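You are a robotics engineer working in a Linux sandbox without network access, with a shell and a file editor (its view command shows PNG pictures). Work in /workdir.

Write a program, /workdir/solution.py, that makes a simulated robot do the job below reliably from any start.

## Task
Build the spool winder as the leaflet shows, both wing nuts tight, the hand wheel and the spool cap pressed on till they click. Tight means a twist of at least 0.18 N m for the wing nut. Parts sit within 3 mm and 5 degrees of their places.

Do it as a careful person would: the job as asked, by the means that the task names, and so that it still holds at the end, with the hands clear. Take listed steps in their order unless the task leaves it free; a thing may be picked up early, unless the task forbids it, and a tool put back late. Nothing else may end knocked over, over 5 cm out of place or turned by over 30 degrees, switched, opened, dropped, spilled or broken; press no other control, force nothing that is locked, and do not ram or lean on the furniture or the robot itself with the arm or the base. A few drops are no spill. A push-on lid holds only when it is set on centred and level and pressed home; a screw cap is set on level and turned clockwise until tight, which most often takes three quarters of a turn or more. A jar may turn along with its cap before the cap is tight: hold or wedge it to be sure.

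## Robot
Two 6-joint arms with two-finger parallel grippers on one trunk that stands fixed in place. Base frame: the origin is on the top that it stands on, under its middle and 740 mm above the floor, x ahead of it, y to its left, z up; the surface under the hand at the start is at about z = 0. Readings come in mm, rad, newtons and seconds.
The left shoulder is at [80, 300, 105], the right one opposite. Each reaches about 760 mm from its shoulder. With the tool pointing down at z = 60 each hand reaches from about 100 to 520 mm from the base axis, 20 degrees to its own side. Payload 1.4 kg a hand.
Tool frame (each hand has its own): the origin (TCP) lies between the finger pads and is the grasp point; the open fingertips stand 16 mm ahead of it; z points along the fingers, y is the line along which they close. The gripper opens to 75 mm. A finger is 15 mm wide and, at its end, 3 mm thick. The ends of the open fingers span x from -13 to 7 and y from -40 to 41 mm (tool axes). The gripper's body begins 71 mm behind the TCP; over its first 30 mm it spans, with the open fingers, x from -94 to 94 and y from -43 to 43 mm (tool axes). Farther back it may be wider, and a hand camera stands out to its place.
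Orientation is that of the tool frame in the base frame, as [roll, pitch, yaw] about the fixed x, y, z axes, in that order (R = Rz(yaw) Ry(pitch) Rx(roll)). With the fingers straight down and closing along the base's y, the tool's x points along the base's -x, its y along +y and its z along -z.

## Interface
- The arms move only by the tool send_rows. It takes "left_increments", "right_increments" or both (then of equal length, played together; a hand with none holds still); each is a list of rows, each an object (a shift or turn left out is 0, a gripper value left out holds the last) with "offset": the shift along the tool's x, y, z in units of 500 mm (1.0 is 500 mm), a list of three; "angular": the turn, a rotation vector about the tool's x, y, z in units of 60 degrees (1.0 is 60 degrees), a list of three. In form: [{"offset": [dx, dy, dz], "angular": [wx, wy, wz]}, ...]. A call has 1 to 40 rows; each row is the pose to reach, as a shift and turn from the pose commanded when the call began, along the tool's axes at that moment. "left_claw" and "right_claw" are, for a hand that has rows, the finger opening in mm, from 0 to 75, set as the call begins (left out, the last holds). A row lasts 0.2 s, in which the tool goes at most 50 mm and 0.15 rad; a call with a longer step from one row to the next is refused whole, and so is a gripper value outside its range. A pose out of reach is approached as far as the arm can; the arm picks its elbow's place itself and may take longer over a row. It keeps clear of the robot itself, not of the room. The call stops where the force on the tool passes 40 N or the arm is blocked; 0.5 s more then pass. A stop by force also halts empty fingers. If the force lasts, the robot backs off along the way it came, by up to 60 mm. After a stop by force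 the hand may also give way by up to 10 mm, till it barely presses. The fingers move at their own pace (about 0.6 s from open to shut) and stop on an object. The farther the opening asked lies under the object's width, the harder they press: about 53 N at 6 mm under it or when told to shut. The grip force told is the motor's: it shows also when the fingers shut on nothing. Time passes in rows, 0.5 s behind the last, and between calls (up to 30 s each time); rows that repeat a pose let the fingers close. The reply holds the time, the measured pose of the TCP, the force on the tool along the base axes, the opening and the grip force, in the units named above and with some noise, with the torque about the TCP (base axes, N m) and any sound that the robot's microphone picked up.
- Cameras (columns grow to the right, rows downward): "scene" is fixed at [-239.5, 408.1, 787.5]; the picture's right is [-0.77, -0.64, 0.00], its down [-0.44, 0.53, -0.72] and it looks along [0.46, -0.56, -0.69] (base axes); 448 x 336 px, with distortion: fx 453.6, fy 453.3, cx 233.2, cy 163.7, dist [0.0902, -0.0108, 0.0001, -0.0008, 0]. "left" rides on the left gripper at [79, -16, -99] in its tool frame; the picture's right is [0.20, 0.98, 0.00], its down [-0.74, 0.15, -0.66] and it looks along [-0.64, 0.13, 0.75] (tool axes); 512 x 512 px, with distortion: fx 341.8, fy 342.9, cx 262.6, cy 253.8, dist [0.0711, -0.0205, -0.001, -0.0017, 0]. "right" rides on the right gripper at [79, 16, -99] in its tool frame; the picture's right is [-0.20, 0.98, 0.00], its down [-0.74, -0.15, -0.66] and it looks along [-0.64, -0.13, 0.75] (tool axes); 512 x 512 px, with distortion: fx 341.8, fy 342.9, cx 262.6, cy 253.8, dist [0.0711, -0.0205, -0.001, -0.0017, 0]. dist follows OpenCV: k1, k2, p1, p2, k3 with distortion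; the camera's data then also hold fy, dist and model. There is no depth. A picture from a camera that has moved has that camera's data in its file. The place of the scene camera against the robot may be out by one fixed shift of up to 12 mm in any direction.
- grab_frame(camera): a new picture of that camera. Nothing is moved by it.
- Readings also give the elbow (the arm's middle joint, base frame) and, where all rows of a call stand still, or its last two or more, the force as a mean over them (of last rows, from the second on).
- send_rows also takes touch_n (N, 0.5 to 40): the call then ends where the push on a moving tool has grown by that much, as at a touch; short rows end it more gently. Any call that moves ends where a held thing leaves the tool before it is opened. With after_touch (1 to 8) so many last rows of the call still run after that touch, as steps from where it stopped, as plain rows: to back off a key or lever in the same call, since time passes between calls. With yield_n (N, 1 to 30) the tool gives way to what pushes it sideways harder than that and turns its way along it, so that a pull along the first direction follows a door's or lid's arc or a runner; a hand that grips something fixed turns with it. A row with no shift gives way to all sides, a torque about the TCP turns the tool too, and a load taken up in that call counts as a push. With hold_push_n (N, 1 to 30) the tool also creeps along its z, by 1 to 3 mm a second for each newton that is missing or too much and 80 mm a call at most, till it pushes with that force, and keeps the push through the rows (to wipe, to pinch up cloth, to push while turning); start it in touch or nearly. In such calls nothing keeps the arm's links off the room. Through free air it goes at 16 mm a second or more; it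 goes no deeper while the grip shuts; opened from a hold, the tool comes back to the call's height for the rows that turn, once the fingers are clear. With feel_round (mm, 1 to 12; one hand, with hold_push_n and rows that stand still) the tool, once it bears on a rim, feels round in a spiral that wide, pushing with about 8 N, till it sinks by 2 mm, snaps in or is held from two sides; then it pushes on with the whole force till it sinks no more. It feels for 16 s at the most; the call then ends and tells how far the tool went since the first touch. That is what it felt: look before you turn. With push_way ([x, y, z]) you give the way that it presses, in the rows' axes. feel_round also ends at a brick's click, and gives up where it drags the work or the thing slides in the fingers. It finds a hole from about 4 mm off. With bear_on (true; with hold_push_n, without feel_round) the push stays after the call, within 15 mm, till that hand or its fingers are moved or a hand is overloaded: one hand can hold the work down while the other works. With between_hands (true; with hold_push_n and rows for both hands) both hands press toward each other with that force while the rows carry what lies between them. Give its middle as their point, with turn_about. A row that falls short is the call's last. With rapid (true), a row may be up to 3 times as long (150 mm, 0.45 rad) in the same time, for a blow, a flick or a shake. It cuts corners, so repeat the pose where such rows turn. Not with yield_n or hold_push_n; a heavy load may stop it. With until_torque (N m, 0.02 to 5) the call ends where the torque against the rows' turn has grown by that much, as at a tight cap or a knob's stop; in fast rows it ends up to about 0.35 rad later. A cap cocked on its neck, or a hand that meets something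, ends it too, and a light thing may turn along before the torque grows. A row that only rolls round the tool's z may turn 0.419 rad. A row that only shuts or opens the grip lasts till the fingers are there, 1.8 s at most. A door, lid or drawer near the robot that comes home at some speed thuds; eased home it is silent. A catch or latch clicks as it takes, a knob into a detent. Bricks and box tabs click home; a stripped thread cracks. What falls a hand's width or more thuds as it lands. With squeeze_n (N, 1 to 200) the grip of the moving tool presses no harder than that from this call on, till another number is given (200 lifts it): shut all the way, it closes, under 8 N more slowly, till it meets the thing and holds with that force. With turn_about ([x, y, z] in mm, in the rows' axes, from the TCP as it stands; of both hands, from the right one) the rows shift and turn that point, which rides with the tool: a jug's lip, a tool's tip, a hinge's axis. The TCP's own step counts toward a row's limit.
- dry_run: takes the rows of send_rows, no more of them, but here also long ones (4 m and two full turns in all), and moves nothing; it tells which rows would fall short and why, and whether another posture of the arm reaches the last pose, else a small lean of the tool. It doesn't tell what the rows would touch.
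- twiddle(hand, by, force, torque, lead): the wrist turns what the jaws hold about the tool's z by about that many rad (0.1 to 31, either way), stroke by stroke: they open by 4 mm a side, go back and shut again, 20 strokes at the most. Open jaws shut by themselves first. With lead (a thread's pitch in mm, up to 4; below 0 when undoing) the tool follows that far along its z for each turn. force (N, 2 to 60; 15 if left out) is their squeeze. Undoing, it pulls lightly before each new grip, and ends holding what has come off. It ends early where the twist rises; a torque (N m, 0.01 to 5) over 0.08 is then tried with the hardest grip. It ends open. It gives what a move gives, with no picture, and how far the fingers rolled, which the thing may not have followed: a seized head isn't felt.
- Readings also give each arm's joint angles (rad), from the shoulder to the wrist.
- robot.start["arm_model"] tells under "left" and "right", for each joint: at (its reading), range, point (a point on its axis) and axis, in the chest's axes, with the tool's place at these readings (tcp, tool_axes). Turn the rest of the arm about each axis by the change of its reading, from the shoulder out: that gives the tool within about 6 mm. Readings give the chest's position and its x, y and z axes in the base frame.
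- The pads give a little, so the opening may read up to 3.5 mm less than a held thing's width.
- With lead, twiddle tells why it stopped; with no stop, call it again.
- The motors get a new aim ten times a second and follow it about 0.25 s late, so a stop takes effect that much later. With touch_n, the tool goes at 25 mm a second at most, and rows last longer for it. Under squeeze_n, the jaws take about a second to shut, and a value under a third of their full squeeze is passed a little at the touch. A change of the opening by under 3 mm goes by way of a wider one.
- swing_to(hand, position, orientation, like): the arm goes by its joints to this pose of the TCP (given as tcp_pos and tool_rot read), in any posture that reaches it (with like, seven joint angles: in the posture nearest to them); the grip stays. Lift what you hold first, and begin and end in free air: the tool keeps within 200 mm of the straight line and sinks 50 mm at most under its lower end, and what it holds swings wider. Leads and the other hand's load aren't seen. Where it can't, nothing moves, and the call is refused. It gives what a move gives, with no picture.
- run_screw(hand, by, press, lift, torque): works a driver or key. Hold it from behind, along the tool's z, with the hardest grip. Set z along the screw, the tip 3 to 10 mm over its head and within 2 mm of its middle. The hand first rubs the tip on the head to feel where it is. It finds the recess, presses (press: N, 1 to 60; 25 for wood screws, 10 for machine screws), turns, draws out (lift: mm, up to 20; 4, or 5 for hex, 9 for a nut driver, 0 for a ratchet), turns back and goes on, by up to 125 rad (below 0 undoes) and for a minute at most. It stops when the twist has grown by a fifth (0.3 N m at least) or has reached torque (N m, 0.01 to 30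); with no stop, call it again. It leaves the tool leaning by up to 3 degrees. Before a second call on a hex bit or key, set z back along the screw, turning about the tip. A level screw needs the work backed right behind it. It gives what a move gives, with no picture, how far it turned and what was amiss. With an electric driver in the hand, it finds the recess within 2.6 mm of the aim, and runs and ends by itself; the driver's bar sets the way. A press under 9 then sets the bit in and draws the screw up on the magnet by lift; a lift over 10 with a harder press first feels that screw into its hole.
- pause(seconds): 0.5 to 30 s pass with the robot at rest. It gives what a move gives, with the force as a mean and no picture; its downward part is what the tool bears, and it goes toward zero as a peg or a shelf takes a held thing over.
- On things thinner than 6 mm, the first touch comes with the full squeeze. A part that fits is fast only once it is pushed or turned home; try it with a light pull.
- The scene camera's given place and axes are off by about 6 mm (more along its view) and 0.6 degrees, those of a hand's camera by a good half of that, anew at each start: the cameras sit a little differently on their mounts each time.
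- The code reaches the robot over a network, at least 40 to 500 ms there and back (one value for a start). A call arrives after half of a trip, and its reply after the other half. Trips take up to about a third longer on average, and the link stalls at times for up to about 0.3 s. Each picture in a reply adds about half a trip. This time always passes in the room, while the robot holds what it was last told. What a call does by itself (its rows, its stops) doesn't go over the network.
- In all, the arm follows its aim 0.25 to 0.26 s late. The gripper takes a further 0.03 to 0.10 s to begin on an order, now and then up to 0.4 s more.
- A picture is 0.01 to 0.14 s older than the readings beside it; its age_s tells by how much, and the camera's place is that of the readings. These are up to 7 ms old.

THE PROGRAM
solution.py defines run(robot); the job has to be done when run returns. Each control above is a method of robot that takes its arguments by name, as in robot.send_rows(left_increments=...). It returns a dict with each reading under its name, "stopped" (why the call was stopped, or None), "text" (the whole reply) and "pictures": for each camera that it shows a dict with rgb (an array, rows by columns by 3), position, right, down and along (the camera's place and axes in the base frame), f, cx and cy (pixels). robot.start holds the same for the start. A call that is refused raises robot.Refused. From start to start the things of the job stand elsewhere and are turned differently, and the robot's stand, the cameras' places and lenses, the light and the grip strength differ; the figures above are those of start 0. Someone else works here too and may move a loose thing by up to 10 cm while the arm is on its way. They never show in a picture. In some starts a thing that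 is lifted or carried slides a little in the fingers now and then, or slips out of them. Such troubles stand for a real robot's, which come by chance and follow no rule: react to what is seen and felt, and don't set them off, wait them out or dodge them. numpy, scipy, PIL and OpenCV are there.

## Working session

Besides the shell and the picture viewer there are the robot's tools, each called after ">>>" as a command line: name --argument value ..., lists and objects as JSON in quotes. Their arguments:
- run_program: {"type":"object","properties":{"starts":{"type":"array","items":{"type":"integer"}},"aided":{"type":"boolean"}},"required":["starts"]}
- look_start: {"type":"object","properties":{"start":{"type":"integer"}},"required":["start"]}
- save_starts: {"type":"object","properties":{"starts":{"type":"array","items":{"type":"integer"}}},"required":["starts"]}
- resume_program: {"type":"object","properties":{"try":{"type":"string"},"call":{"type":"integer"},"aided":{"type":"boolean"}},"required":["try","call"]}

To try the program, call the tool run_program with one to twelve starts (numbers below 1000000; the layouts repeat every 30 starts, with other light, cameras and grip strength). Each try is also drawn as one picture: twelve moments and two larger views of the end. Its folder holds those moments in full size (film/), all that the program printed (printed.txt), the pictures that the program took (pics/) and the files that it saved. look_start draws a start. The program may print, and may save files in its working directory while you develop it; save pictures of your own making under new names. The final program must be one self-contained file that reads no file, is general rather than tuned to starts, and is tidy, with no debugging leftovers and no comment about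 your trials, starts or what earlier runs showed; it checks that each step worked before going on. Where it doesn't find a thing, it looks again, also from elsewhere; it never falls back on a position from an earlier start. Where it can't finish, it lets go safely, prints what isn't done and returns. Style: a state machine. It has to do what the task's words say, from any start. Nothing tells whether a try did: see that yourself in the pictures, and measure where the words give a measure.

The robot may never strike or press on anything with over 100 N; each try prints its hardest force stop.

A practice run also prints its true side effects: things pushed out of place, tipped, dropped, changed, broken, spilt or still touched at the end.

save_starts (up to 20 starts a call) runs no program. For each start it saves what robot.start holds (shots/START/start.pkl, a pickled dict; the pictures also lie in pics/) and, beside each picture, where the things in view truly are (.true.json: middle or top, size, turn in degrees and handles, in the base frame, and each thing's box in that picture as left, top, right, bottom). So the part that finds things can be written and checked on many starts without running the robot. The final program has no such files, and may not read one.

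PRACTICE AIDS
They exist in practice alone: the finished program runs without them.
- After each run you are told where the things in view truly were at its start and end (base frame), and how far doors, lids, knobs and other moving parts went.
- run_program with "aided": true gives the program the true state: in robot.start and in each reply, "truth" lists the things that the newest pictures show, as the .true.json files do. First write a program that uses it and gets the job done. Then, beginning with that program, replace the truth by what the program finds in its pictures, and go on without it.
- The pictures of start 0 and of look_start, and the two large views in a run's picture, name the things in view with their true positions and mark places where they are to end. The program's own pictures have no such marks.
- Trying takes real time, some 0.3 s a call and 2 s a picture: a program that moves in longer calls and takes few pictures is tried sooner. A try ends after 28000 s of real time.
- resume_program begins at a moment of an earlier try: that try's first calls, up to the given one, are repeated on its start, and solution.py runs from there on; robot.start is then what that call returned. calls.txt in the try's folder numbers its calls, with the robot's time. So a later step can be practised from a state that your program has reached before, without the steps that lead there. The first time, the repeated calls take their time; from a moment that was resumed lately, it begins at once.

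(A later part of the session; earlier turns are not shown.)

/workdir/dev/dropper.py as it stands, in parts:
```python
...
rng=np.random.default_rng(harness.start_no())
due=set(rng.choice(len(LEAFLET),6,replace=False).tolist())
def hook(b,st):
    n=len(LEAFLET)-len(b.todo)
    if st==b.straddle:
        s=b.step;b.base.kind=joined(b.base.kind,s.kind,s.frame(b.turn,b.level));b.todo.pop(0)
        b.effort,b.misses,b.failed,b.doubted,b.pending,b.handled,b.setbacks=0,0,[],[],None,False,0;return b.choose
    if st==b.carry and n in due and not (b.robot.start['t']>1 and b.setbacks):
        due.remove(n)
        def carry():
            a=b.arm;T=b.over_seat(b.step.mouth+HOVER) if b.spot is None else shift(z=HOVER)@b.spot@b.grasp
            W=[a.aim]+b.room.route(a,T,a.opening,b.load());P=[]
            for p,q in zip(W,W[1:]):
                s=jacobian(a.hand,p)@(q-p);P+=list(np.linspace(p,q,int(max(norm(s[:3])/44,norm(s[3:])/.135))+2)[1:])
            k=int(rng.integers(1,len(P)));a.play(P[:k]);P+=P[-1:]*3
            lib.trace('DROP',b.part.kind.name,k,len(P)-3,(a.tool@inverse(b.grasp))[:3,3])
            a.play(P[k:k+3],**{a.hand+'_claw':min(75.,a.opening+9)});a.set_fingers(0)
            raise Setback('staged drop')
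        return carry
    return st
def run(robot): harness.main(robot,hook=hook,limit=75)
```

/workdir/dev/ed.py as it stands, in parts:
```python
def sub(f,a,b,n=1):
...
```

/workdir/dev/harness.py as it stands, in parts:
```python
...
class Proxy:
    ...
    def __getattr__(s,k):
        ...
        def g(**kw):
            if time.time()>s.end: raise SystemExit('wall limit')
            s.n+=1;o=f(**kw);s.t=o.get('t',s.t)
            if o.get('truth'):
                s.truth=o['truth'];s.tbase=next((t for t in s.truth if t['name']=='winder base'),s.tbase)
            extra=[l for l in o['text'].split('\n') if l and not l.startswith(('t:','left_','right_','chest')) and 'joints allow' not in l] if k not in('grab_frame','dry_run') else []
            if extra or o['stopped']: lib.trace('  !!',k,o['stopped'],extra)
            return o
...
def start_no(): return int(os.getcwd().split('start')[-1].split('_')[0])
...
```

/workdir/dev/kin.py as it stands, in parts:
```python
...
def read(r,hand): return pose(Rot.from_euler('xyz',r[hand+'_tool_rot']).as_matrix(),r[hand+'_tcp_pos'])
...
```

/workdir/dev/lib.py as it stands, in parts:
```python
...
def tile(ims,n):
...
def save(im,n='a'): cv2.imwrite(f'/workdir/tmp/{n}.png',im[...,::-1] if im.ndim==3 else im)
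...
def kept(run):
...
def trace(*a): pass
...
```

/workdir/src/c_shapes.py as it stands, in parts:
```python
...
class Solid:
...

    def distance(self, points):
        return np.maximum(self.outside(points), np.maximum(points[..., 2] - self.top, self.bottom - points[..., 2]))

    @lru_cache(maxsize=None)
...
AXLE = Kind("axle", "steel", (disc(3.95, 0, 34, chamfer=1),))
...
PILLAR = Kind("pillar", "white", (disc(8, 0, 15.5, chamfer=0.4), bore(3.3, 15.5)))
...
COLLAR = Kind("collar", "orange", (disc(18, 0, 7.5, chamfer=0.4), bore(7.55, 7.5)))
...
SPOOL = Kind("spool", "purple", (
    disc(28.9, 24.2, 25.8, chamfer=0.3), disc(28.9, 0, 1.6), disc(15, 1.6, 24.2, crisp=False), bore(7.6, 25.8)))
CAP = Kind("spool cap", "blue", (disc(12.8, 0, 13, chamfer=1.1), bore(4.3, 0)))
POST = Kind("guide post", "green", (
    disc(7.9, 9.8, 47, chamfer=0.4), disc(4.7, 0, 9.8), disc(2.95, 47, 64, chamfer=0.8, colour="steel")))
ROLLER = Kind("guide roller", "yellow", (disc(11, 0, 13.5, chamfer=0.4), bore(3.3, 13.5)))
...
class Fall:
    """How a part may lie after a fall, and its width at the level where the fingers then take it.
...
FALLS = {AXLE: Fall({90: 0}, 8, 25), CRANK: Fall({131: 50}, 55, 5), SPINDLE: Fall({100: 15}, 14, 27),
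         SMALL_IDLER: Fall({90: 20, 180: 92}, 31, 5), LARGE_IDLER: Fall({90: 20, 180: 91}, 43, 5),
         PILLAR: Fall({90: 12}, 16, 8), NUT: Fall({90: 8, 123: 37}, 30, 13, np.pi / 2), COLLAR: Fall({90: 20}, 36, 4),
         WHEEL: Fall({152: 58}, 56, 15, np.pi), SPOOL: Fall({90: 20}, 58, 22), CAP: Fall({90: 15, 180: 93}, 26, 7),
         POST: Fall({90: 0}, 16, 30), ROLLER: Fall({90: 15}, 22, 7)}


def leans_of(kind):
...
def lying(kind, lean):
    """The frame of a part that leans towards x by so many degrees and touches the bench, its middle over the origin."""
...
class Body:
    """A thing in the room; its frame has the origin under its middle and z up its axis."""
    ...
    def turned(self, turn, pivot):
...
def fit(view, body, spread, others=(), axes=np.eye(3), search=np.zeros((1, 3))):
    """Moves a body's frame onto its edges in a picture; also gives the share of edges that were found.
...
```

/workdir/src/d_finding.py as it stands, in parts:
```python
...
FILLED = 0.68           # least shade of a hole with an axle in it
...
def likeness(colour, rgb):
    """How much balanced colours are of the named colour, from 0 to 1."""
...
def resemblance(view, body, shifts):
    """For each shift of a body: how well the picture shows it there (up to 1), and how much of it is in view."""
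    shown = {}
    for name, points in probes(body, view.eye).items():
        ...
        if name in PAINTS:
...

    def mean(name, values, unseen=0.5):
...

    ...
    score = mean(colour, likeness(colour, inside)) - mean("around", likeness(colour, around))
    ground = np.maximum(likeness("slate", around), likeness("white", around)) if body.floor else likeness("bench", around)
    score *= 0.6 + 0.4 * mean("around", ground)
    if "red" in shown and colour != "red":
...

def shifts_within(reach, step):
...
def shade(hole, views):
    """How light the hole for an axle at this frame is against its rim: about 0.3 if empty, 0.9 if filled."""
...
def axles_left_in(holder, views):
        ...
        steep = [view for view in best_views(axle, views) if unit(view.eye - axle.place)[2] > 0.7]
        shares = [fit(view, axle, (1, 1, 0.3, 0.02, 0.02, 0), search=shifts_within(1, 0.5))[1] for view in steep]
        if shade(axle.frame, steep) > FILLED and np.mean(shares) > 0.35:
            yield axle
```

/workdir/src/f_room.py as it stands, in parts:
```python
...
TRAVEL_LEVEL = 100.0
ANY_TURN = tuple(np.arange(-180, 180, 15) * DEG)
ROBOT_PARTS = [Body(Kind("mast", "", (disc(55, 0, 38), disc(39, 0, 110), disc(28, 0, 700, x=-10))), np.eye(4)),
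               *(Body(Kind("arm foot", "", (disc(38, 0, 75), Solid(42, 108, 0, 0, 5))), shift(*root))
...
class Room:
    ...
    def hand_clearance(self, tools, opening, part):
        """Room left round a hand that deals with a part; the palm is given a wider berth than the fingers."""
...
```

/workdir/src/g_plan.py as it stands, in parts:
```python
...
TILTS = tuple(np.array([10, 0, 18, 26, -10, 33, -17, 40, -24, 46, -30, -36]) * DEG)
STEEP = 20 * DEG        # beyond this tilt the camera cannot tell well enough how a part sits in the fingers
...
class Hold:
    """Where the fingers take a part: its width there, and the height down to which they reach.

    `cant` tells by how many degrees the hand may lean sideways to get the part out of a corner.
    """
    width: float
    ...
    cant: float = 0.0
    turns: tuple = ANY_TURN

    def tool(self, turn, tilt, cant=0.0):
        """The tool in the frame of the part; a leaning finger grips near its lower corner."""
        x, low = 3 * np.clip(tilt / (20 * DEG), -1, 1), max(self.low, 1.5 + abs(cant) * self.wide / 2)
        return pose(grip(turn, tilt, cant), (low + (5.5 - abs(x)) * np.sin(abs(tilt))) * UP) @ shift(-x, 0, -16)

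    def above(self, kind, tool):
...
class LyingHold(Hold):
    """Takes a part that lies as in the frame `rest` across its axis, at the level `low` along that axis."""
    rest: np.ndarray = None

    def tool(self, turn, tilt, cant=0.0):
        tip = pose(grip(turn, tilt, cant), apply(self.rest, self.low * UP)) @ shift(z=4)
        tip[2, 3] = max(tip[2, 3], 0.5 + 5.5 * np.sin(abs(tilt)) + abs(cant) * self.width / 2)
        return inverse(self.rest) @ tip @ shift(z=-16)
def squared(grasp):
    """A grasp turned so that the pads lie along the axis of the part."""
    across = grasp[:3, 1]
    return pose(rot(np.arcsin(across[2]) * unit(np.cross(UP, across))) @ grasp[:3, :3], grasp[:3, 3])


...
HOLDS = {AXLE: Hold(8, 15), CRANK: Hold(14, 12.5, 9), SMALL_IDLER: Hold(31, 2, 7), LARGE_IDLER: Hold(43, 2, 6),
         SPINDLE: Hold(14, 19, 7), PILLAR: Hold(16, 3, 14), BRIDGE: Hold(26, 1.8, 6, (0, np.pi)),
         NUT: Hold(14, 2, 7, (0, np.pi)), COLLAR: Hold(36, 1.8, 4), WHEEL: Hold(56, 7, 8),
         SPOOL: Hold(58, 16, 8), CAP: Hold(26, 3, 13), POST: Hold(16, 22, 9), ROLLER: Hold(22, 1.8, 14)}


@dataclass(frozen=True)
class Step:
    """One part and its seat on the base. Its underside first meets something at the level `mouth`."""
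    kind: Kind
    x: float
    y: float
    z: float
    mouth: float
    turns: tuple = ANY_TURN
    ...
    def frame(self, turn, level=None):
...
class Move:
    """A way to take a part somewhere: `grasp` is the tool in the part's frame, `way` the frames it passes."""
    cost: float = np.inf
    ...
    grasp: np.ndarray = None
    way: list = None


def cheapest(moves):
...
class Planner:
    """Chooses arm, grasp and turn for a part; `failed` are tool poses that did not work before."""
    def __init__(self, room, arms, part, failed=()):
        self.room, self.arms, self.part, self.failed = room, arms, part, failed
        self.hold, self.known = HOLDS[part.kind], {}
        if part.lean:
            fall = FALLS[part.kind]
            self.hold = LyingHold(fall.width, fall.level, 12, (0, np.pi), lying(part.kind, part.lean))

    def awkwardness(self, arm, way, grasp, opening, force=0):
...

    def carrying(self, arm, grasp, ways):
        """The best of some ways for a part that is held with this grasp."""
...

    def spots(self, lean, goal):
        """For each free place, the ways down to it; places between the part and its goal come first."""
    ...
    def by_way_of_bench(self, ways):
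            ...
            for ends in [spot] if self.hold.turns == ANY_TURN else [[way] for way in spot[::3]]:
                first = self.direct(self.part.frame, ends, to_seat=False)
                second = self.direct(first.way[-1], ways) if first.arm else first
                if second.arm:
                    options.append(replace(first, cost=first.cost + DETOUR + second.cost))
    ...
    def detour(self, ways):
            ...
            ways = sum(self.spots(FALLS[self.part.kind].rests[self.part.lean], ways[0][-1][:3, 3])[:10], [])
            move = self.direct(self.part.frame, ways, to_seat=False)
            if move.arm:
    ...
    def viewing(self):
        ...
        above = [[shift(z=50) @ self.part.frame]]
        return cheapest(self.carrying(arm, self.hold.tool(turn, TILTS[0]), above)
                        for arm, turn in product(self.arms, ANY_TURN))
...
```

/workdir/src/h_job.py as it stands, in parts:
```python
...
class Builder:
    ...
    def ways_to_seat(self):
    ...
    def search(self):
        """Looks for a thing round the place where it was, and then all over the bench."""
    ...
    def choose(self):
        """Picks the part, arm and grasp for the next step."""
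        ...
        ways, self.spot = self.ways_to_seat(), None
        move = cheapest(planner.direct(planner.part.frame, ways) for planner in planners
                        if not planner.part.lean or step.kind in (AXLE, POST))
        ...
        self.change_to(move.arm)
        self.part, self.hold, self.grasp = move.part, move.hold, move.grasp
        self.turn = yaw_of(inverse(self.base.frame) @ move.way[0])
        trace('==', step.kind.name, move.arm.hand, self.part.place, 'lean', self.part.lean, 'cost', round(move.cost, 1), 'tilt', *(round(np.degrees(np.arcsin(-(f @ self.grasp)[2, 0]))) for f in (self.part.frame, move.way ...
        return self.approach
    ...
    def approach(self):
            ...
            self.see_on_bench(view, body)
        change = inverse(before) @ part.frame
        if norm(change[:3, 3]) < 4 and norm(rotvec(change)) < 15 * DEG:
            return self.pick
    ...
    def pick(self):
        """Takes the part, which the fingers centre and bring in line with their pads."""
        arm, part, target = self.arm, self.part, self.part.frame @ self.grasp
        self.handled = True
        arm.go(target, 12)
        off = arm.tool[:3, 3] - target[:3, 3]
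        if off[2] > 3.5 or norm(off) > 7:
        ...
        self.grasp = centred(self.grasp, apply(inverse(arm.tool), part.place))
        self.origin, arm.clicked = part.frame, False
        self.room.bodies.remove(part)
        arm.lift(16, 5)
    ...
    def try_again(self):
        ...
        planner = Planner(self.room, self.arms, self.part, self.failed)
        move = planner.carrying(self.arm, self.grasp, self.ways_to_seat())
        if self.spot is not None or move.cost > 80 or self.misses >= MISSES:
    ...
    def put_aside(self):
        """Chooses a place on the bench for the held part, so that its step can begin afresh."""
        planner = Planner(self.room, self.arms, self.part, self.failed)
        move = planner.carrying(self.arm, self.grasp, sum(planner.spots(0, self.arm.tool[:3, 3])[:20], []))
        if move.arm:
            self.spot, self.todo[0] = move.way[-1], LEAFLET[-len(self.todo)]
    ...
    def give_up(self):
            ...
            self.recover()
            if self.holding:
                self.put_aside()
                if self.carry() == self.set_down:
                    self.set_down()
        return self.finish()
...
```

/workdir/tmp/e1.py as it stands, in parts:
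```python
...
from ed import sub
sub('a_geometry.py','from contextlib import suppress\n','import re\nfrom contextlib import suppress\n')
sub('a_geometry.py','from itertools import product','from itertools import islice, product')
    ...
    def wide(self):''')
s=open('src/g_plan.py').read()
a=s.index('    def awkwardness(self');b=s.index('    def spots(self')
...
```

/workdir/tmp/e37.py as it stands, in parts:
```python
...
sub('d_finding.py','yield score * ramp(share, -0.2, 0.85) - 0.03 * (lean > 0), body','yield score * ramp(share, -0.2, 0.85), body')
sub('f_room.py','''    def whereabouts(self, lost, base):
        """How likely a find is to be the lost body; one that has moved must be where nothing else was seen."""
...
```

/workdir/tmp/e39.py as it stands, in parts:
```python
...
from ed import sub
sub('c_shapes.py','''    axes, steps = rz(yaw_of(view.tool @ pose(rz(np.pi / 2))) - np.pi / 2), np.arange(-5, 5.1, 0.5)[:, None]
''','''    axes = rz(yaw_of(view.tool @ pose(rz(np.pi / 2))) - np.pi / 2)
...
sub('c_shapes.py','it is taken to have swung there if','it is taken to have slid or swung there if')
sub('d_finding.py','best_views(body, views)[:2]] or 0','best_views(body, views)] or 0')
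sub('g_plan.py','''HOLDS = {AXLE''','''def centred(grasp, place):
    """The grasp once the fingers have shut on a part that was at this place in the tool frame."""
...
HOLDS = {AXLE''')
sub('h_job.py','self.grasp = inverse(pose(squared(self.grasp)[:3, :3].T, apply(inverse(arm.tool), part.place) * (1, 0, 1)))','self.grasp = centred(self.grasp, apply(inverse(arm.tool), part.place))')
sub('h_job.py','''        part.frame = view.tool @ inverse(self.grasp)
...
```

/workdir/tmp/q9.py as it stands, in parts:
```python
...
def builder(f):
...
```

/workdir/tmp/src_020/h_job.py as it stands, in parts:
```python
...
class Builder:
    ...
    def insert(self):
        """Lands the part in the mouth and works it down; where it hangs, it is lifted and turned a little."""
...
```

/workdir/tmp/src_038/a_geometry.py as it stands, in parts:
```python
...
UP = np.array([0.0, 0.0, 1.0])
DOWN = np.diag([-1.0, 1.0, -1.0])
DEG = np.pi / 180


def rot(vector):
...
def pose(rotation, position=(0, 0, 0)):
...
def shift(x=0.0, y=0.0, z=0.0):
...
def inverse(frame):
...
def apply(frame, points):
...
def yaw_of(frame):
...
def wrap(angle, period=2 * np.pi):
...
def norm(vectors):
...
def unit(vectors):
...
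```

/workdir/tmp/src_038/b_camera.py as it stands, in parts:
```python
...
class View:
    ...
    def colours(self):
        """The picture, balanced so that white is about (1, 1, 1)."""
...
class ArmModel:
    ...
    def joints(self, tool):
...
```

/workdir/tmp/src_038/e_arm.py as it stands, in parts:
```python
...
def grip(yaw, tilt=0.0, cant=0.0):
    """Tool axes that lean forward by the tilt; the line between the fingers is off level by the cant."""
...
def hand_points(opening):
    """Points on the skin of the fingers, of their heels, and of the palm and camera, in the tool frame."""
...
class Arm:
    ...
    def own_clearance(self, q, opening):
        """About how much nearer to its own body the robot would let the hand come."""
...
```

```bash
cd /workdir && python3 - <<'E'
import sys;sys.path.insert(0,'dev')
from ed import sub
sub('d_finding.py','''        shares = [fit(view, axle, (1, 1, 0.3, 0.02, 0.02, 0), search=shifts_within(1, 0.5))[1] for view in steep]
        if shade(axle.frame, steep) > FILLED and np.mean(shares) > 0.35:
''','''        shares = [fit(view, axle, (1, 1, 0.3, 0.02, 0.02, 0), [holder], search=shifts_within(1, 0.5))[1]
                  for view in steep]
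        if steep and shade(axle.frame, steep) + np.mean(shares) > FILLED + 0.47:
''')
sub('d_finding.py','''    ground = np.maximum(likeness("slate", around), likeness("white", around)) if body.floor else likeness("bench", around)
    score *= 0.6 + 0.4 * mean("around", ground)''','''    grounds = ("slate", "white") if body.floor else ("bench",)
    score *= 0.6 + 0.4 * mean("around", np.max([likeness(ground, around) for ground in grounds], 0))''')
sub('c_shapes.py','''         POST: Fall({90: 0}, 16, 30), ROLLER: Fall({90: 15}, 22, 7)}
''','''         POST: Fall({90: 0}, 16, 30), ROLLER: Fall({90: 15}, 22, 7)}
REVERSIBLE = AXLE, PILLAR, COLLAR, SPOOL, ROLLER
''')
sub('c_shapes.py','''    def distance(self, points):
        local = apply(inverse(self.frame), points)
''','''    def guises(self):
        """The frames in which a fallen part would look just as it does."""
        turns = ANY_TURN if self.lean == 180 else (0, np.pi) if self.lean and self.kind in REVERSIBLE else (0,)
        return [self.turned(turn, self.middle).frame for turn in turns]

    def distance(self, points):
        local = apply(inverse(self.frame), points)
''')
sub('f_room.py','''ANY_TURN = tuple(np.arange(-180, 180, 15) * DEG)
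''','')
sub('a_geometry.py','''DEG = np.pi / 180
''','''DEG = np.pi / 180
ANY_TURN = tuple(np.arange(-180, 180, 15) * DEG)
''')
sub('g_plan.py','''        """The tool in the frame of the part; a leaning finger grips near its lower corner."""
        x, low = 3 * np.clip(tilt / (20 * DEG), -1, 1), max(self.low, 1.5 + abs(cant) * self.wide / 2)
        return pose(grip(turn, tilt, cant), (low + (5.5 - abs(x)) * np.sin(abs(tilt))) * UP) @ shift(-x, 0, -16)
''','''        """The tool in the frame of the part; a leaning finger grips near its lower corner, a raised one comes close."""
        x, y = 3 * np.clip(tilt / (20 * DEG), -1, 1), 4.5 * np.sign(cant)
        low = max(self.low, 1.5 + abs(cant) * (self.wide / 2 + abs(y)))
        return pose(grip(turn, tilt, cant), (low + (5.5 - abs(x)) * np.sin(abs(tilt))) * UP) @ shift(-x, -y, -16)
''')
sub('g_plan.py','''    """Takes a part that lies as in the frame `rest` across its axis, at the level `low` along that axis."""
    rest: np.ndarray = None

    def tool(self, turn, tilt, cant=0.0):
        tip = pose(grip(turn, tilt, cant), apply(self.rest, self.low * UP)) @ shift(z=4)
''','''    """Takes a part that lies as in the frame `rest`, at the level `low` of its axis and `aside` on the pads."""
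    rest: np.ndarray = None
    aside: float = 0.0

    def tool(self, turn, tilt, cant=0.0):
        tip = pose(grip(turn, tilt, cant), apply(self.rest, self.low * UP)) @ shift(-self.aside, 0, 4)
''')
sub('g_plan.py','''    """A grasp turned so that the pads lie along the axis of the part."""
    across = grasp[:3, 1]
    return pose(rot(np.arcsin(across[2]) * unit(np.cross(UP, across))) @ grasp[:3, :3], grasp[:3, 3])
''','''    """A grasp turned so that the pads lie flat on the sides or the ends of the part."""
    hinge = np.cross(UP, grasp[:3, 1])
    angle = wrap(np.arctan2(grasp[2, 1], norm(hinge)), np.pi / 2)
    return pose(rot(angle * unit(hinge)) @ grasp[:3, :3], grasp[:3, 3])
''')
sub('g_plan.py','''         SPOOL: Hold(58, 16, 8), CAP: Hold(26, 3, 13), POST: Hold(16, 22, 9), ROLLER: Hold(22, 1.8, 14)}
''','''         SPOOL: Hold(58, 16, 8), CAP: Hold(26, 3, 13), POST: Hold(16, 22, 9), ROLLER: Hold(22, 1.8, 14)}


def holds_for(part):
    """The usual hold, and for a part that may have rolled against something also one by its ends."""
    if not part.lean:
        return [HOLDS[part.kind]]
    fall, rest, length = FALLS[part.kind], lying(part.kind, part.lean), part.kind.height
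    by_ends = LyingHold(length, length / 2, 0, (-np.pi / 2, np.pi / 2), rest, max(8 - fall.width / 2, 0))
    return [LyingHold(fall.width, fall.level, 12, (0, np.pi), rest)] + [by_ends] * (part.kind in REVERSIBLE)
''')
sub('g_plan.py','''    """A way to take a part somewhere: `grasp` is the tool in the part's frame, `way` the frames it passes."""''',
'''    """Takes a part from the frame `start` through the frames of a `way`; `grasp` is the tool in the part's frame."""''')
sub('g_plan.py','''    way: list = None
''','''    way: list = None
    start: np.ndarray = None
''')
sub('g_plan.py','''        self.hold, self.known = HOLDS[part.kind], {}
        if part.lean:
            fall = FALLS[part.kind]
            self.hold = LyingHold(fall.width, fall.level, 12, (0, np.pi), lying(part.kind, part.lean))
''','''        self.hold, self.known = holds_for(part)[0], {}
''')
s=open('src/g_plan.py').read()
a=s.index("    def carrying(");b=s.index("    def spots(")
s=s[:a]+'''    def carrying(self, arm, hold, grasp, ways):
        """The best of some ways for a part that is held with this grasp."""
        return cheapest(Move(self.awkwardness(arm, way, grasp, hold.loose), arm, self.part, hold, grasp, way)
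                        for way in ways)

    def direct(self, frame, hold, ways, to_seat=True):
        """The best move that takes the part from a frame along one of the ways."""
        best, starts = Move(), Body(self.part.kind, frame).guises()
        cants = (0,) if to_seat or not hold.cant else np.array([0, 1, -1]) * hold.cant * DEG
        for cant, tilt, arm, turn in product(cants, TILTS, self.arms, hold.turns):
            grasp, cost = hold.tool(turn, tilt, cant), ((tilt - TILTS[0]) / (22 * DEG)) ** 2 + 4 * (cant != 0)
            if to_seat:
                cost = 2.5 * cost + 12 * (abs(grasp[2, 0]) > np.sin(STEEP))
            if cost < best.cost:
                taking = cheapest(self.taking(arm, hold, grasp, start) for start in starts)
                cost += 0.5 * taking.cost
            if cost < best.cost:
                move = self.carrying(arm, hold, squared(grasp), ways)
                best = cheapest([best, replace(move, cost=move.cost + cost, grasp=grasp, start=taking.start)])
        return best

    def taking(self, arm, hold, grasp, start):
        above = hold.above(self.part.kind, start @ grasp)
        way = [shift(*share * above) @ start for share in (1, 0.6, 0.3, 0)]
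        return Move(self.awkwardness(arm, way, grasp, hold.wide), start=start)

'''+s[b:]
open('src/g_plan.py','w').write(s)
sub('g_plan.py','''                first = self.direct(self.part.frame, ends, to_seat=False)
                second = self.direct(first.way[-1], ways) if first.arm else first
''','''                firsts = (self.direct(self.part.frame, hold, ends, to_seat=False) for hold in holds_for(self.part))
                first = next((move for move in firsts if move.arm), Move())
                second = self.direct(first.way[-1], self.hold, ways) if first.arm else first
''')
sub('g_plan.py','''            move = self.direct(self.part.frame, ways, to_seat=False)''','''            move = self.direct(self.part.frame, self.hold, ways, to_seat=False)''')
sub('g_plan.py','''self.carrying(arm, self.hold.tool(turn, TILTS[0]), above)''','''self.carrying(arm, self.hold, self.hold.tool(turn, TILTS[0]), above)''')
sub('h_job.py','''planner.direct(planner.part.frame, ways) for''','''planner.direct(planner.part.frame, planner.hold, ways) for''')
sub('h_job.py','''        self.part, self.hold, self.grasp = move.part, move.hold, move.grasp
        self.turn = yaw_of(inverse(self.base.frame) @ move.way[0])
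''','''        self.part, self.hold, self.grasp = move.part, move.hold, move.grasp
        self.part.frame, self.turn = move.start, yaw_of(inverse(self.base.frame) @ move.way[0])
''')
sub('h_job.py','planner.carrying(self.arm, self.grasp, self.ways_to_seat())','planner.carrying(self.arm, self.hold, self.grasp, self.ways_to_seat())')
sub('h_job.py','''        move = planner.carrying(self.arm, self.grasp, sum(planner.spots(0, self.arm.tool[:3, 3])[:20], []))
''','''        ways = sum(planner.spots(0, self.arm.tool[:3, 3])[:20], [])
        move = planner.carrying(self.arm, self.hold, self.grasp, ways)
''')
sub('h_job.py','''            if self.holding:
                self.put_aside()
''','''            if self.holding:
                self.spot = self.origin
                self.put_aside()
''')
E
grep -n "def unit" -A3 src/a_geometry.py
cat > tmp/y5.py <<'E'
import sys;sys.path.insert(0,'tmp')
from q9 import *
def plan(b):
    b.change_to=lambda arm:None;b.lost=None;b.failed=[]
    t=time.time()
    try: b.choose();print('   ',b.hold.width,'cant %.0f'%np.degrees(np.arcsin((b.part.frame@b.grasp)[2,1])),'spot lean',None if b.spot is None else round(np.degrees(np.arccos(b.spot[2,2]))),'%.0fs'%(time.time()-t))
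    except Setback as e: print(e,'%.0fs'%(time.time()-t))
if __name__=='__main__':
  L=[('118','choose_c539'),('91','choose_c398'),('91','choose_c431'),('91','choose_c367'),('112','choose_c154'),('112','choose_c124'),('101','choose_c212'),('105','choose_c127'),('92','choose_c159')]
  for st,c in L[int(sys.argv[1])::2]:
    f=sorted(glob.glob(f'runs/038_start{st}/cp_*choose*'),key=lambda f:abs(int(re.search(r'_c(\d+)_',f).group(1))-int(c[8:])))[0]
    print(f);plan(builder(f))
E
(python3 tmp/y5.py 0 > tmp/y3a.txt 2>&1 & python3 tmp/y5.py 1 > tmp/y3b.txt 2>&1; wait); cat tmp/y3a.txt tmp/y3b.txt
```

```text
91:def unit(vectors):
92-    return vectors / (norm(vectors)[..., None] + 1e-12)
93-
94-
runs/038_start118/cp_10_choose_c539_t1009.3.pkl
== bridge right [403.27 -15.14   0.  ] lean 0 cost 12.4 tilt 18 18 turn 3 FERRY [450.   0.]
    26 cant 6 spot lean 0 2s
runs/038_start91/cp_05_choose_c430_t922.3.pkl
== small idler right [200.5 -50.5  14.7] lean 180 cost 4.2 tilt 46 -42 turn -105 FERRY [ 192.9 -148.1]
    31 cant 0 spot lean 92 20s
runs/038_start112/cp_01_choose_c154_t290.5.pkl
== axle right [ 448.55 -416.95    3.9 ] lean 90 cost 3.7 tilt 46 -44 turn 164 FERRY [ 250. -300.]
    8 cant -0 spot lean 0 8s
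runs/038_start101/cp_02_choose_c212_t441.3.pkl
== axle left [ 179.7  -170.12    3.9 ] lean 90 cost 3.9 tilt 46 -44 turn -55 FERRY [ 200. -100.]
    8 cant -0 spot lean 0 8s
runs/038_start92/cp_01_choose_c159_t300.5.pkl
== axle right [ 378.35 -214.22   17.9 ] lean 90 cost 3.6 tilt 46 -44 turn 40 FERRY [ 250. -200.]
    8 cant -0 spot lean 0 6s
runs/038_start91/cp_05_choose_c398_t821.8.pkl
== small idler left [398.5 -50.5  14.7] lean 180 cost 4.9 tilt 46 -42 turn 165 FERRY [401.9 157.1]
    31 cant 0 spot lean 92 20s
runs/038_start91/cp_05_choose_c366_t726.5.pkl
== small idler left [488.76 116.24  14.7 ] lean 180 cost 4.1 tilt 46 -42 turn 165 FERRY [401.9 157.1]
    31 cant 0 spot lean 92 8s
runs/038_start112/cp_01_choose_c124_t191.8.pkl
== axle right [ 366.97 -486.07    3.9 ] lean 90 cost 23.4 tilt 40 -50 turn 0 
    8 cant -0 spot lean None 23s
runs/038_start105/cp_01_choose_c127_t189.8.pkl
== axle right [ 198.76 -227.08    3.9 ] lean 90 cost 26.3 tilt 10 10 turn -88 FERRY [ 267. -150.]
    8 cant -0 spot lean 90 21s
```

```bash
cd /workdir && python3 - <<'E'
import sys;sys.path.insert(0,'dev')
from ed import sub
sub('g_plan.py','''    `cant` tells by how many degrees the hand may lean sideways to get the part out of a corner.
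''','''    To get the part out of a corner, the hand may lean sideways by `cant` degrees and keep `aside` by some mm.
''')
sub('g_plan.py','''    turns: tuple = ANY_TURN

    def tool(self, turn, tilt, cant=0.0):
        """The tool in the frame of the part; a leaning finger grips near its lower corner, a raised one comes close."""
        x, y = 3 * np.clip(tilt / (20 * DEG), -1, 1), 4.5 * np.sign(cant)
''','''    turns: tuple = ANY_TURN
    aside: float = 0.0

    def tool(self, turn, tilt, cant=0.0):
        """The tool in the frame of the part; a leaning finger grips near its lower corner."""
        x, y = 3 * np.clip(tilt / (20 * DEG), -1, 1), self.aside * np.sign(cant)
''')
sub('g_plan.py','''    """Takes a part that lies as in the frame `rest`, at the level `low` of its axis and `aside` on the pads."""
    rest: np.ndarray = None
    aside: float = 0.0
''','''    """Takes a part that lies as in the frame `rest`, at the level `low` along its axis."""
    rest: np.ndarray = None
''')
sub('g_plan.py','Hold(26, 1.8, 6, (0, np.pi)),','Hold(26, 1.8, 6, (0, np.pi), 4.5),')
sub('g_plan.py','(-np.pi / 2, np.pi / 2), rest, max(8 - fall.width / 2, 0))','(-np.pi / 2, np.pi / 2), max(8 - fall.width / 2, 0), rest)')
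sub('g_plan.py','12, (0, np.pi), rest)]','12, (0, np.pi), 0, rest)]')
sub('h_job.py','''        self.handled = True
        arm.go(target, 12)
''','''        self.lost, self.handled = part if self.handled else None, True
        arm.go(target, 12)
''')
sub('h_job.py','''        """Takes the part, which the fingers centre and bring in line with their pads."""''','''        """Takes the part, which the fingers centre; if a further try at that fails, it is looked for anew."""''')
sub('h_job.py','''        self.origin, arm.clicked = part.frame, False
''','''        self.origin, self.lost, arm.clicked = part.frame, None, False
''')
sub('h_job.py','''        change = inverse(before) @ part.frame
        if norm(change[:3, 3]) < 4 and''','''        change = inverse(before) @ part.frame
        if norm(change[:3, 3]) < (7 if part.lean else 4) and''')
E
awk '$1>760 && $1<850' runs/038_start91/out.txt | grep -v ' hit ' | cut -c1-170 | tail -32; ls runs/038_start91 | grep cp_10; grep -v ' hit ' runs/038_start91/out.txt | tail -4 | cut -c1-150
```

```text
 816  2169   !! send_rows None ['stops so far: 1, the hardest at 40 N']
 816  2169 == small idler right [204.79 -51.1   14.7 ] lean 180 cost 42.8 tilt 10 10 turn 0 FERRY [200. -50.]
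 817  2170   !! send_rows None ['stops so far: 1, the hardest at 40 N']
 818  2171   !! send_rows None ['stops so far: 1, the hardest at 40 N']
 819  2177   !! send_rows None ['stops so far: 1, the hardest at 40 N']
 820  2177 seen small idler [ -7.38 -11.37  -0.  ] turn 0.0 0.35
 820  2177 SETBACK approach the small idler is not where it was
 821  2179   !! send_rows None ['stops so far: 1, the hardest at 40 N']
 822  2180   !! send_rows None ['stops so far: 1, the hardest at 40 N']
 823  2182   !! send_rows None ['stops so far: 1, the hardest at 40 N']
 824  2186   !! send_rows None ['stops so far: 1, the hardest at 40 N']
 825  2187   !! send_rows None ['stops so far: 1, the hardest at 40 N']
 827  2193   !! send_rows None ['stops so far: 1, the hardest at 40 N']
 828  2194   !! send_rows None ['stops so far: 1, the hardest at 40 N']
 829  2196   !! send_rows None ['stops so far: 1, the hardest at 40 N']
 830  2202   !! send_rows None ['stops so far: 1, the hardest at 40 N']
 832  2209   !! send_rows None ['stops so far: 1, the hardest at 40 N']
 833  2210   !! send_rows None ['stops so far: 1, the hardest at 40 N']
 834  2212   !! send_rows None ['stops so far: 1, the hardest at 40 N']
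 835  2219   !! send_rows None ['stops so far: 1, the hardest at 40 N']
 837  2221   !! send_rows None ['stops so far: 1, the hardest at 40 N']
 838  2222   !! send_rows None ['stops so far: 1, the hardest at 40 N']
 839  2226   !! send_rows None ['stops so far: 1, the hardest at 40 N']
 841  2228   !! send_rows None ['stops so far: 1, the hardest at 40 N']
 842  2229   !! send_rows None ['stops so far: 1, the hardest at 40 N']
 843  2233   !! send_rows None ['stops so far: 1, the hardest at 40 N']
 844  2233 found small idler [91.79 52.4   0.  ] lean 0 moved [-113.   103.5  -14.7]
 845  2236   !! send_rows None ['stops so far: 1, the hardest at 40 N']
 845  2236 == small idler right [91.79 52.4   0.  ] lean 0 cost 2.1 tilt 10 10 turn 45 
 846  2239   !! send_rows None ['stops so far: 1, the hardest at 40 N']
 847  2240   !! send_rows None ['stops so far: 1, the hardest at 40 N']
 849  2245   !! send_rows None ['stops so far: 1, the hardest at 40 N']
cp_10_choose_c1031_t2620.7.pkl
cp_10_choose_c963_t2482.3.pkl
cp_10_recover_c1007_t2571.9.pkl
cp_10_recover_c1030_t2616.8.pkl
cp_10_recover_c1031_t2620.7.pkl
cp_10_recover_c974_t2511.8.pkl
cp_10_recover_c983_t2526.4.pkl
cp_10_recover_c995_t2549.4.pkl
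1031  2621   !! send_rows None ['stops so far: 1, the hardest at 40 N']
1031  2621 SETBACK choose there is no way to take the bridge to its seat
1031  2621 ABORT wall limit
1031  2621 END todo 9 cpu 488 wall 4504
```

```bash
cd /workdir && awk '$1>=786 && $1<814' runs/038_start91/out.txt | grep -v ' hit \|None ..stops so' | cut -c1-210; python3 - <<'E'
import sys;sys.path.insert(0,'tmp')
from y5 import *
b=builder('runs/038_start91/cp_10_choose_c1031*');x=[p for p in b.room.bodies if p.kind is BRIDGE][0]
print(apply(inverse(b.base.frame)@x.frame,[(-110,-12.85,0),(0,-12.85,0),(110,-12.85,0)]));plan(b)
E
sed -i "s/and 'joints allow' not in l\]/and 'joints allow' not in l and 'stops so far' not in l]/" dev/harness.py
```

```text
 787  2044 found small idler [204.  -50.   14.7] lean 180 moved [4. 0. 0.]
 788  2049 == small idler right [204.  -50.   14.7] lean 180 cost 40.4 tilt 32 32 turn 0 FERRY [200. -50.]
 792  2078 seen small idler [-2.56  0.69  0.  ] turn 0.0 0.95
 794  2081   !! send_rows stopped in row 6 (right hand): the force on the tool passed its limit at 40 N (the readings are from after the stop); the commanded pose is now the measured one ['stops so far: 1, the 
 794  2081 SETBACK pick stopped in row 6 (right hand): the force on the tool passed its limit at 40 N (the readings are from after the stop); the commanded pose is now the measured one
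 804  2117 == small idler left [201.44 -49.31  14.7 ] lean 180 cost 41.6 tilt -17 -17 turn 90 FERRY [ 200. -100.]
 808  2127 seen small idler [ 3.35 -1.79  0.  ] turn 0.0 1.0
 810  2133 SETBACK pick the fingers missed the small idler
[[-105.62   57.64   -0.03]
 [   4.38   57.12    0.01]
 [ 114.38   56.59    0.04]]
there is no way to take the bridge to its seat 2s
```

```bash
cd /workdir && sed -n '793,796p' runs/038_start91/calls.txt | cut -c1-250; python3 - <<'E'
import sys;sys.path.insert(0,'tmp')
from y5 import *
b=builder('runs/038_start91/cp_*recover_c794*');a=b.arm
T=b.part.frame@b.grasp
print(T,a.tool,a.q,a.joints(T),a.own_clearance(a.joints(T),45),b.room.hand_clearance([T],45,b.part),b.arms[0].tool[:3,3])
for nm,P in zip('fhp',hand_points(45)):
    P=apply(a.tool,P);d=[(round(float(x.distance(P).min()),1),x.kind.name) for x in b.room.bodies+ROBOT_PARTS];print(nm,P[:,2].min(),sorted(d)[:3])
K=[k for k in kept('038_start91') if k[4] in(792,808)]
save(tile([np.clip(k[0].colours()*230,0,255).astype('u1') for k in K],2))
E
```

```text
793 2078.8 s dry_run
794 2080.8 s send_rows
795 2081.2 s dry_run
796 2082.3 s send_rows
[[ -0.84   0.     0.54 194.91]
 [  0.11   0.98   0.17 -51.4 ]
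 [ -0.53   0.21  -0.82  19.87]
 [  0.     0.     0.     1.  ]] [[ -0.84  -0.     0.54 194.62]
 [  0.11   0.98   0.17 -54.08]
 [ -0.53   0.2   -0.82  21.61]
 [  0.     0.     0.     1.  ]] [ 1.15 -0.16  2.44  0.48  2.    1.13] [ 1.16 -0.15  2.45  0.46  2.01  1.14] 14.539117878078628 5.988404213121125 [129.7  489.04 149.94]
f -0.08740988358077928 [(4.5, 'small idler'), (28.7, 'pillar'), (33.5, 'base')]
h 100.46401194851461 [(73.1, 'base'), (85.8, 'small idler'), (86.5, 'axle holder')]
p 36.77534263177743 [(12.6, 'mast'), (53.0, 'small idler'), (63.4, 'pillar')]
```

View /workdir/tmp/a.png

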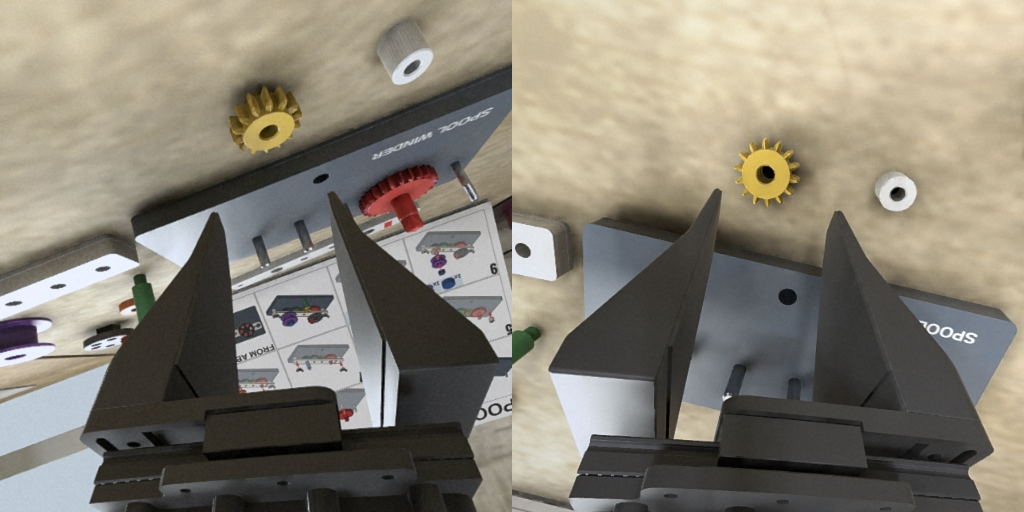

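```bash
cd /workdir && python3 - <<'E'
import sys;sys.path.insert(0,'dev')
from ed import sub
sub('g_plan.py','abs(cant) * self.width / 2)','abs(cant) * self.wide / 2)')
E
cat > tmp/y6.py <<'E'
import sys;sys.path.insert(0,'tmp')
from y5 import *
rng=np.random.default_rng(int(sys.argv[1]))
for st in [90,91,92,94,97,101,103,105,108,111,112,118][int(sys.argv[1])::2]:
  for rep in range(2):
    b=builder(f'runs/038_start{st}/cp_00_choose_c74*');room=b.room
    ax=[x for x in room.bodies if x.kind is AXLE][0]
    w=[x for x in room.bodies if x.kind.deck][rng.integers(3)];s=w.kind.solids[0]
    side=rng.choice([-1,1])
    room.put(ax,w.frame@shift(rng.uniform(-1,1)*s.half_x*.8,side*(s.half_y+4),0)@lying(AXLE,90))
    print(st,w.kind.name,ax.middle,end=' ');plan(b)
E
(timeout 560 python3 -u tmp/y6.py 0 > tmp/y3a.txt 2>&1 & timeout 560 python3 -u tmp/y6.py 1 > tmp/y3b.txt 2>&1; wait); cat tmp/y3a.txt tmp/y3b.txt | sed 's/  */ /g'
```

```text
90 bridge [ 468.81 -145.49 3.9 ] there is no way to take the axle to its seat 15s
90 base [288.16 -20.72 3.9 ] there is no way to take the axle to its seat 18s
92 base [ 418.68 -297.54 3.9 ] == axle right [ 417.08 -280.61 3.9 ] lean 90 cost 27.7 tilt 0 0 turn 40 FERRY [ 237.98 -237.98]
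 34 cant 0 spot lean 90 11s
92 axle holder [ 235.31 -424.92 3.9 ] there is no way to take the axle to its seat 17s
97 axle holder [ 332.71 -250.78 3.9 ] there is no way to take the axle to its seat 18s
97 base [ 274.77 -161.86 3.9 ] == axle right [ 291.49 -158.79 3.9 ] lean 90 cost 29.6 tilt 0 0 turn 35 FERRY [ 262.02 -287.98]
 34 cant 0 spot lean 90 24s
103 axle holder [ 229.3 -306.44 3.9 ] there is no way to take the axle to its seat 19s
103 bridge [ 392.25 -116.12 3.9 ] there is no way to take the axle to its seat 13s
108 base [258.37 93.26 3.9 ] == axle right [275.13 96.1 3.9 ] lean 90 cost 30.7 tilt 10 10 turn 170 FERRY [217. 150.]
 34 cant 0 spot lean 90 17s
108 base [256.14 -24.36 3.9 ] == axle left [239.38 -27.19 3.9 ] lean 90 cost 29.0 tilt 10 10 turn 20 FERRY [285.28 -58.5 ]
 34 cant 0 spot lean 90 19s
112 axle holder [ 255.54 -629.79 3.9 ] == axle right [ 257.49 -612.9 3.9 ] lean 90 cost 27.7 tilt 0 0 turn -91 FERRY [ 267. -450.]
 34 cant 0 spot lean 90 14s
112 base [ 397.08 -316.43 3.9 ] == axle right [ 396.9 -299.43 3.9 ] lean 90 cost 28.3 tilt 10 10 turn -1 FERRY [ 450. -183.]
 34 cant 0 spot lean 90 16s
91 axle holder [ 256.65 -180.75 3.9 ] there is no way to take the axle to its seat 19s
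91 base [ 243.7 -109.41 3.9 ] == axle left [ 243.7 -126.41 3.9 ] lean 90 cost 30.0 tilt 0 0 turn -45 FERRY [212.02 -37.98]
 34 cant 0 spot lean 90 21s
94 axle holder [ 279.14 -465.18 3.9 ] == axle right [ 278.73 -448.19 3.9 ] lean 90 cost 27.5 tilt 0 0 turn 1 FERRY [ 200. -433.]
 34 cant 0 spot lean 90 15s
94 axle holder [ 239.4 -468.03 3.9 ] there is no way to take the axle to its seat 17s
101 axle holder [ 234.66 -517.52 3.9 ] there is no way to take the axle to its seat 15s
101 bridge [ 467.85 -277.76 3.9 ] == axle right [ 467.85 -260.76 3.9 ] lean 90 cost 28.5 tilt 10 10 turn 80 FERRY [383.58 -95.6 ]
 34 cant 0 spot lean 90 15s
105 bridge [425.73 -40.1 3.9 ] there is no way to take the axle to its seat 18s
105 base [286.53 15.55 3.9 ] == axle right [287.13 32.54 3.9 ] lean 90 cost 32.1 tilt -10 -10 turn -88 FERRY [267. -50.]
 34 cant 0 spot lean 90 21s
111 bridge [143.87 2.98 3.9 ] == axle left [148.84 -13.27 3.9 ] lean 90 cost 28.8 tilt 10 10 turn -29 FERRY [208.5 64.72]
 34 cant 0 spot lean 90 15s
111 bridge [136.58 26.83 3.9 ] == axle left [141.55 10.58 3.9 ] lean 90 cost 28.8 tilt 10 10 turn -29 FERRY [208.5 64.72]
 34 cant 0 spot lean 90 16s
118 base [387.97 3.7 3.9 ] == axle left [389.16 20.66 3.9 ] lean 90 cost 28.6 tilt 10 10 turn 4 FERRY [400. 167.]
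 34 cant 0 spot lean 90 11s
118 axle holder [ 270.45 -210.24 3.9 ] == axle right [ 270.87 -193.25 3.9 ] lean 90 cost 27.9 tilt 0 0 turn -26 FERRY [ 308.5 -285.28]
 34 cant 0 spot lean 90 20s
```

```bash
cd /workdir && python3 - <<'E'
s=open('dev/dropper.py').read()
s=s.replace("due=set(rng.choice(len(LEAFLET),6,replace=False).tolist())","due={0,1,2,3};force=[harness.start_no()%3==0]")
s=s.replace("    if st==b.carry and n in due","""    if st==b.choose and force[0] and any(x.lean and not x.floor for x in b.room.bodies):
        force[0]=False
        def choose():
            old=Planner.direct
            Planner.direct=lambda s,frame,hold,*a,**k: Move() if frame is s.part.frame and hold.width!=34 else old(s,frame,hold,*a,**k)
            lib.trace('DROP forced end hold')
            try: return b.choose()
            finally: Planner.direct=old
        return choose
    if st==b.carry and n in due""")
s=s.replace("hook=hook,limit=75","hook=hook,limit=42,until=15")
open('dev/dropaxle.py','w').write(s)
E
cp dev/dropaxle.py solution.py
```

```text
(no output)
```

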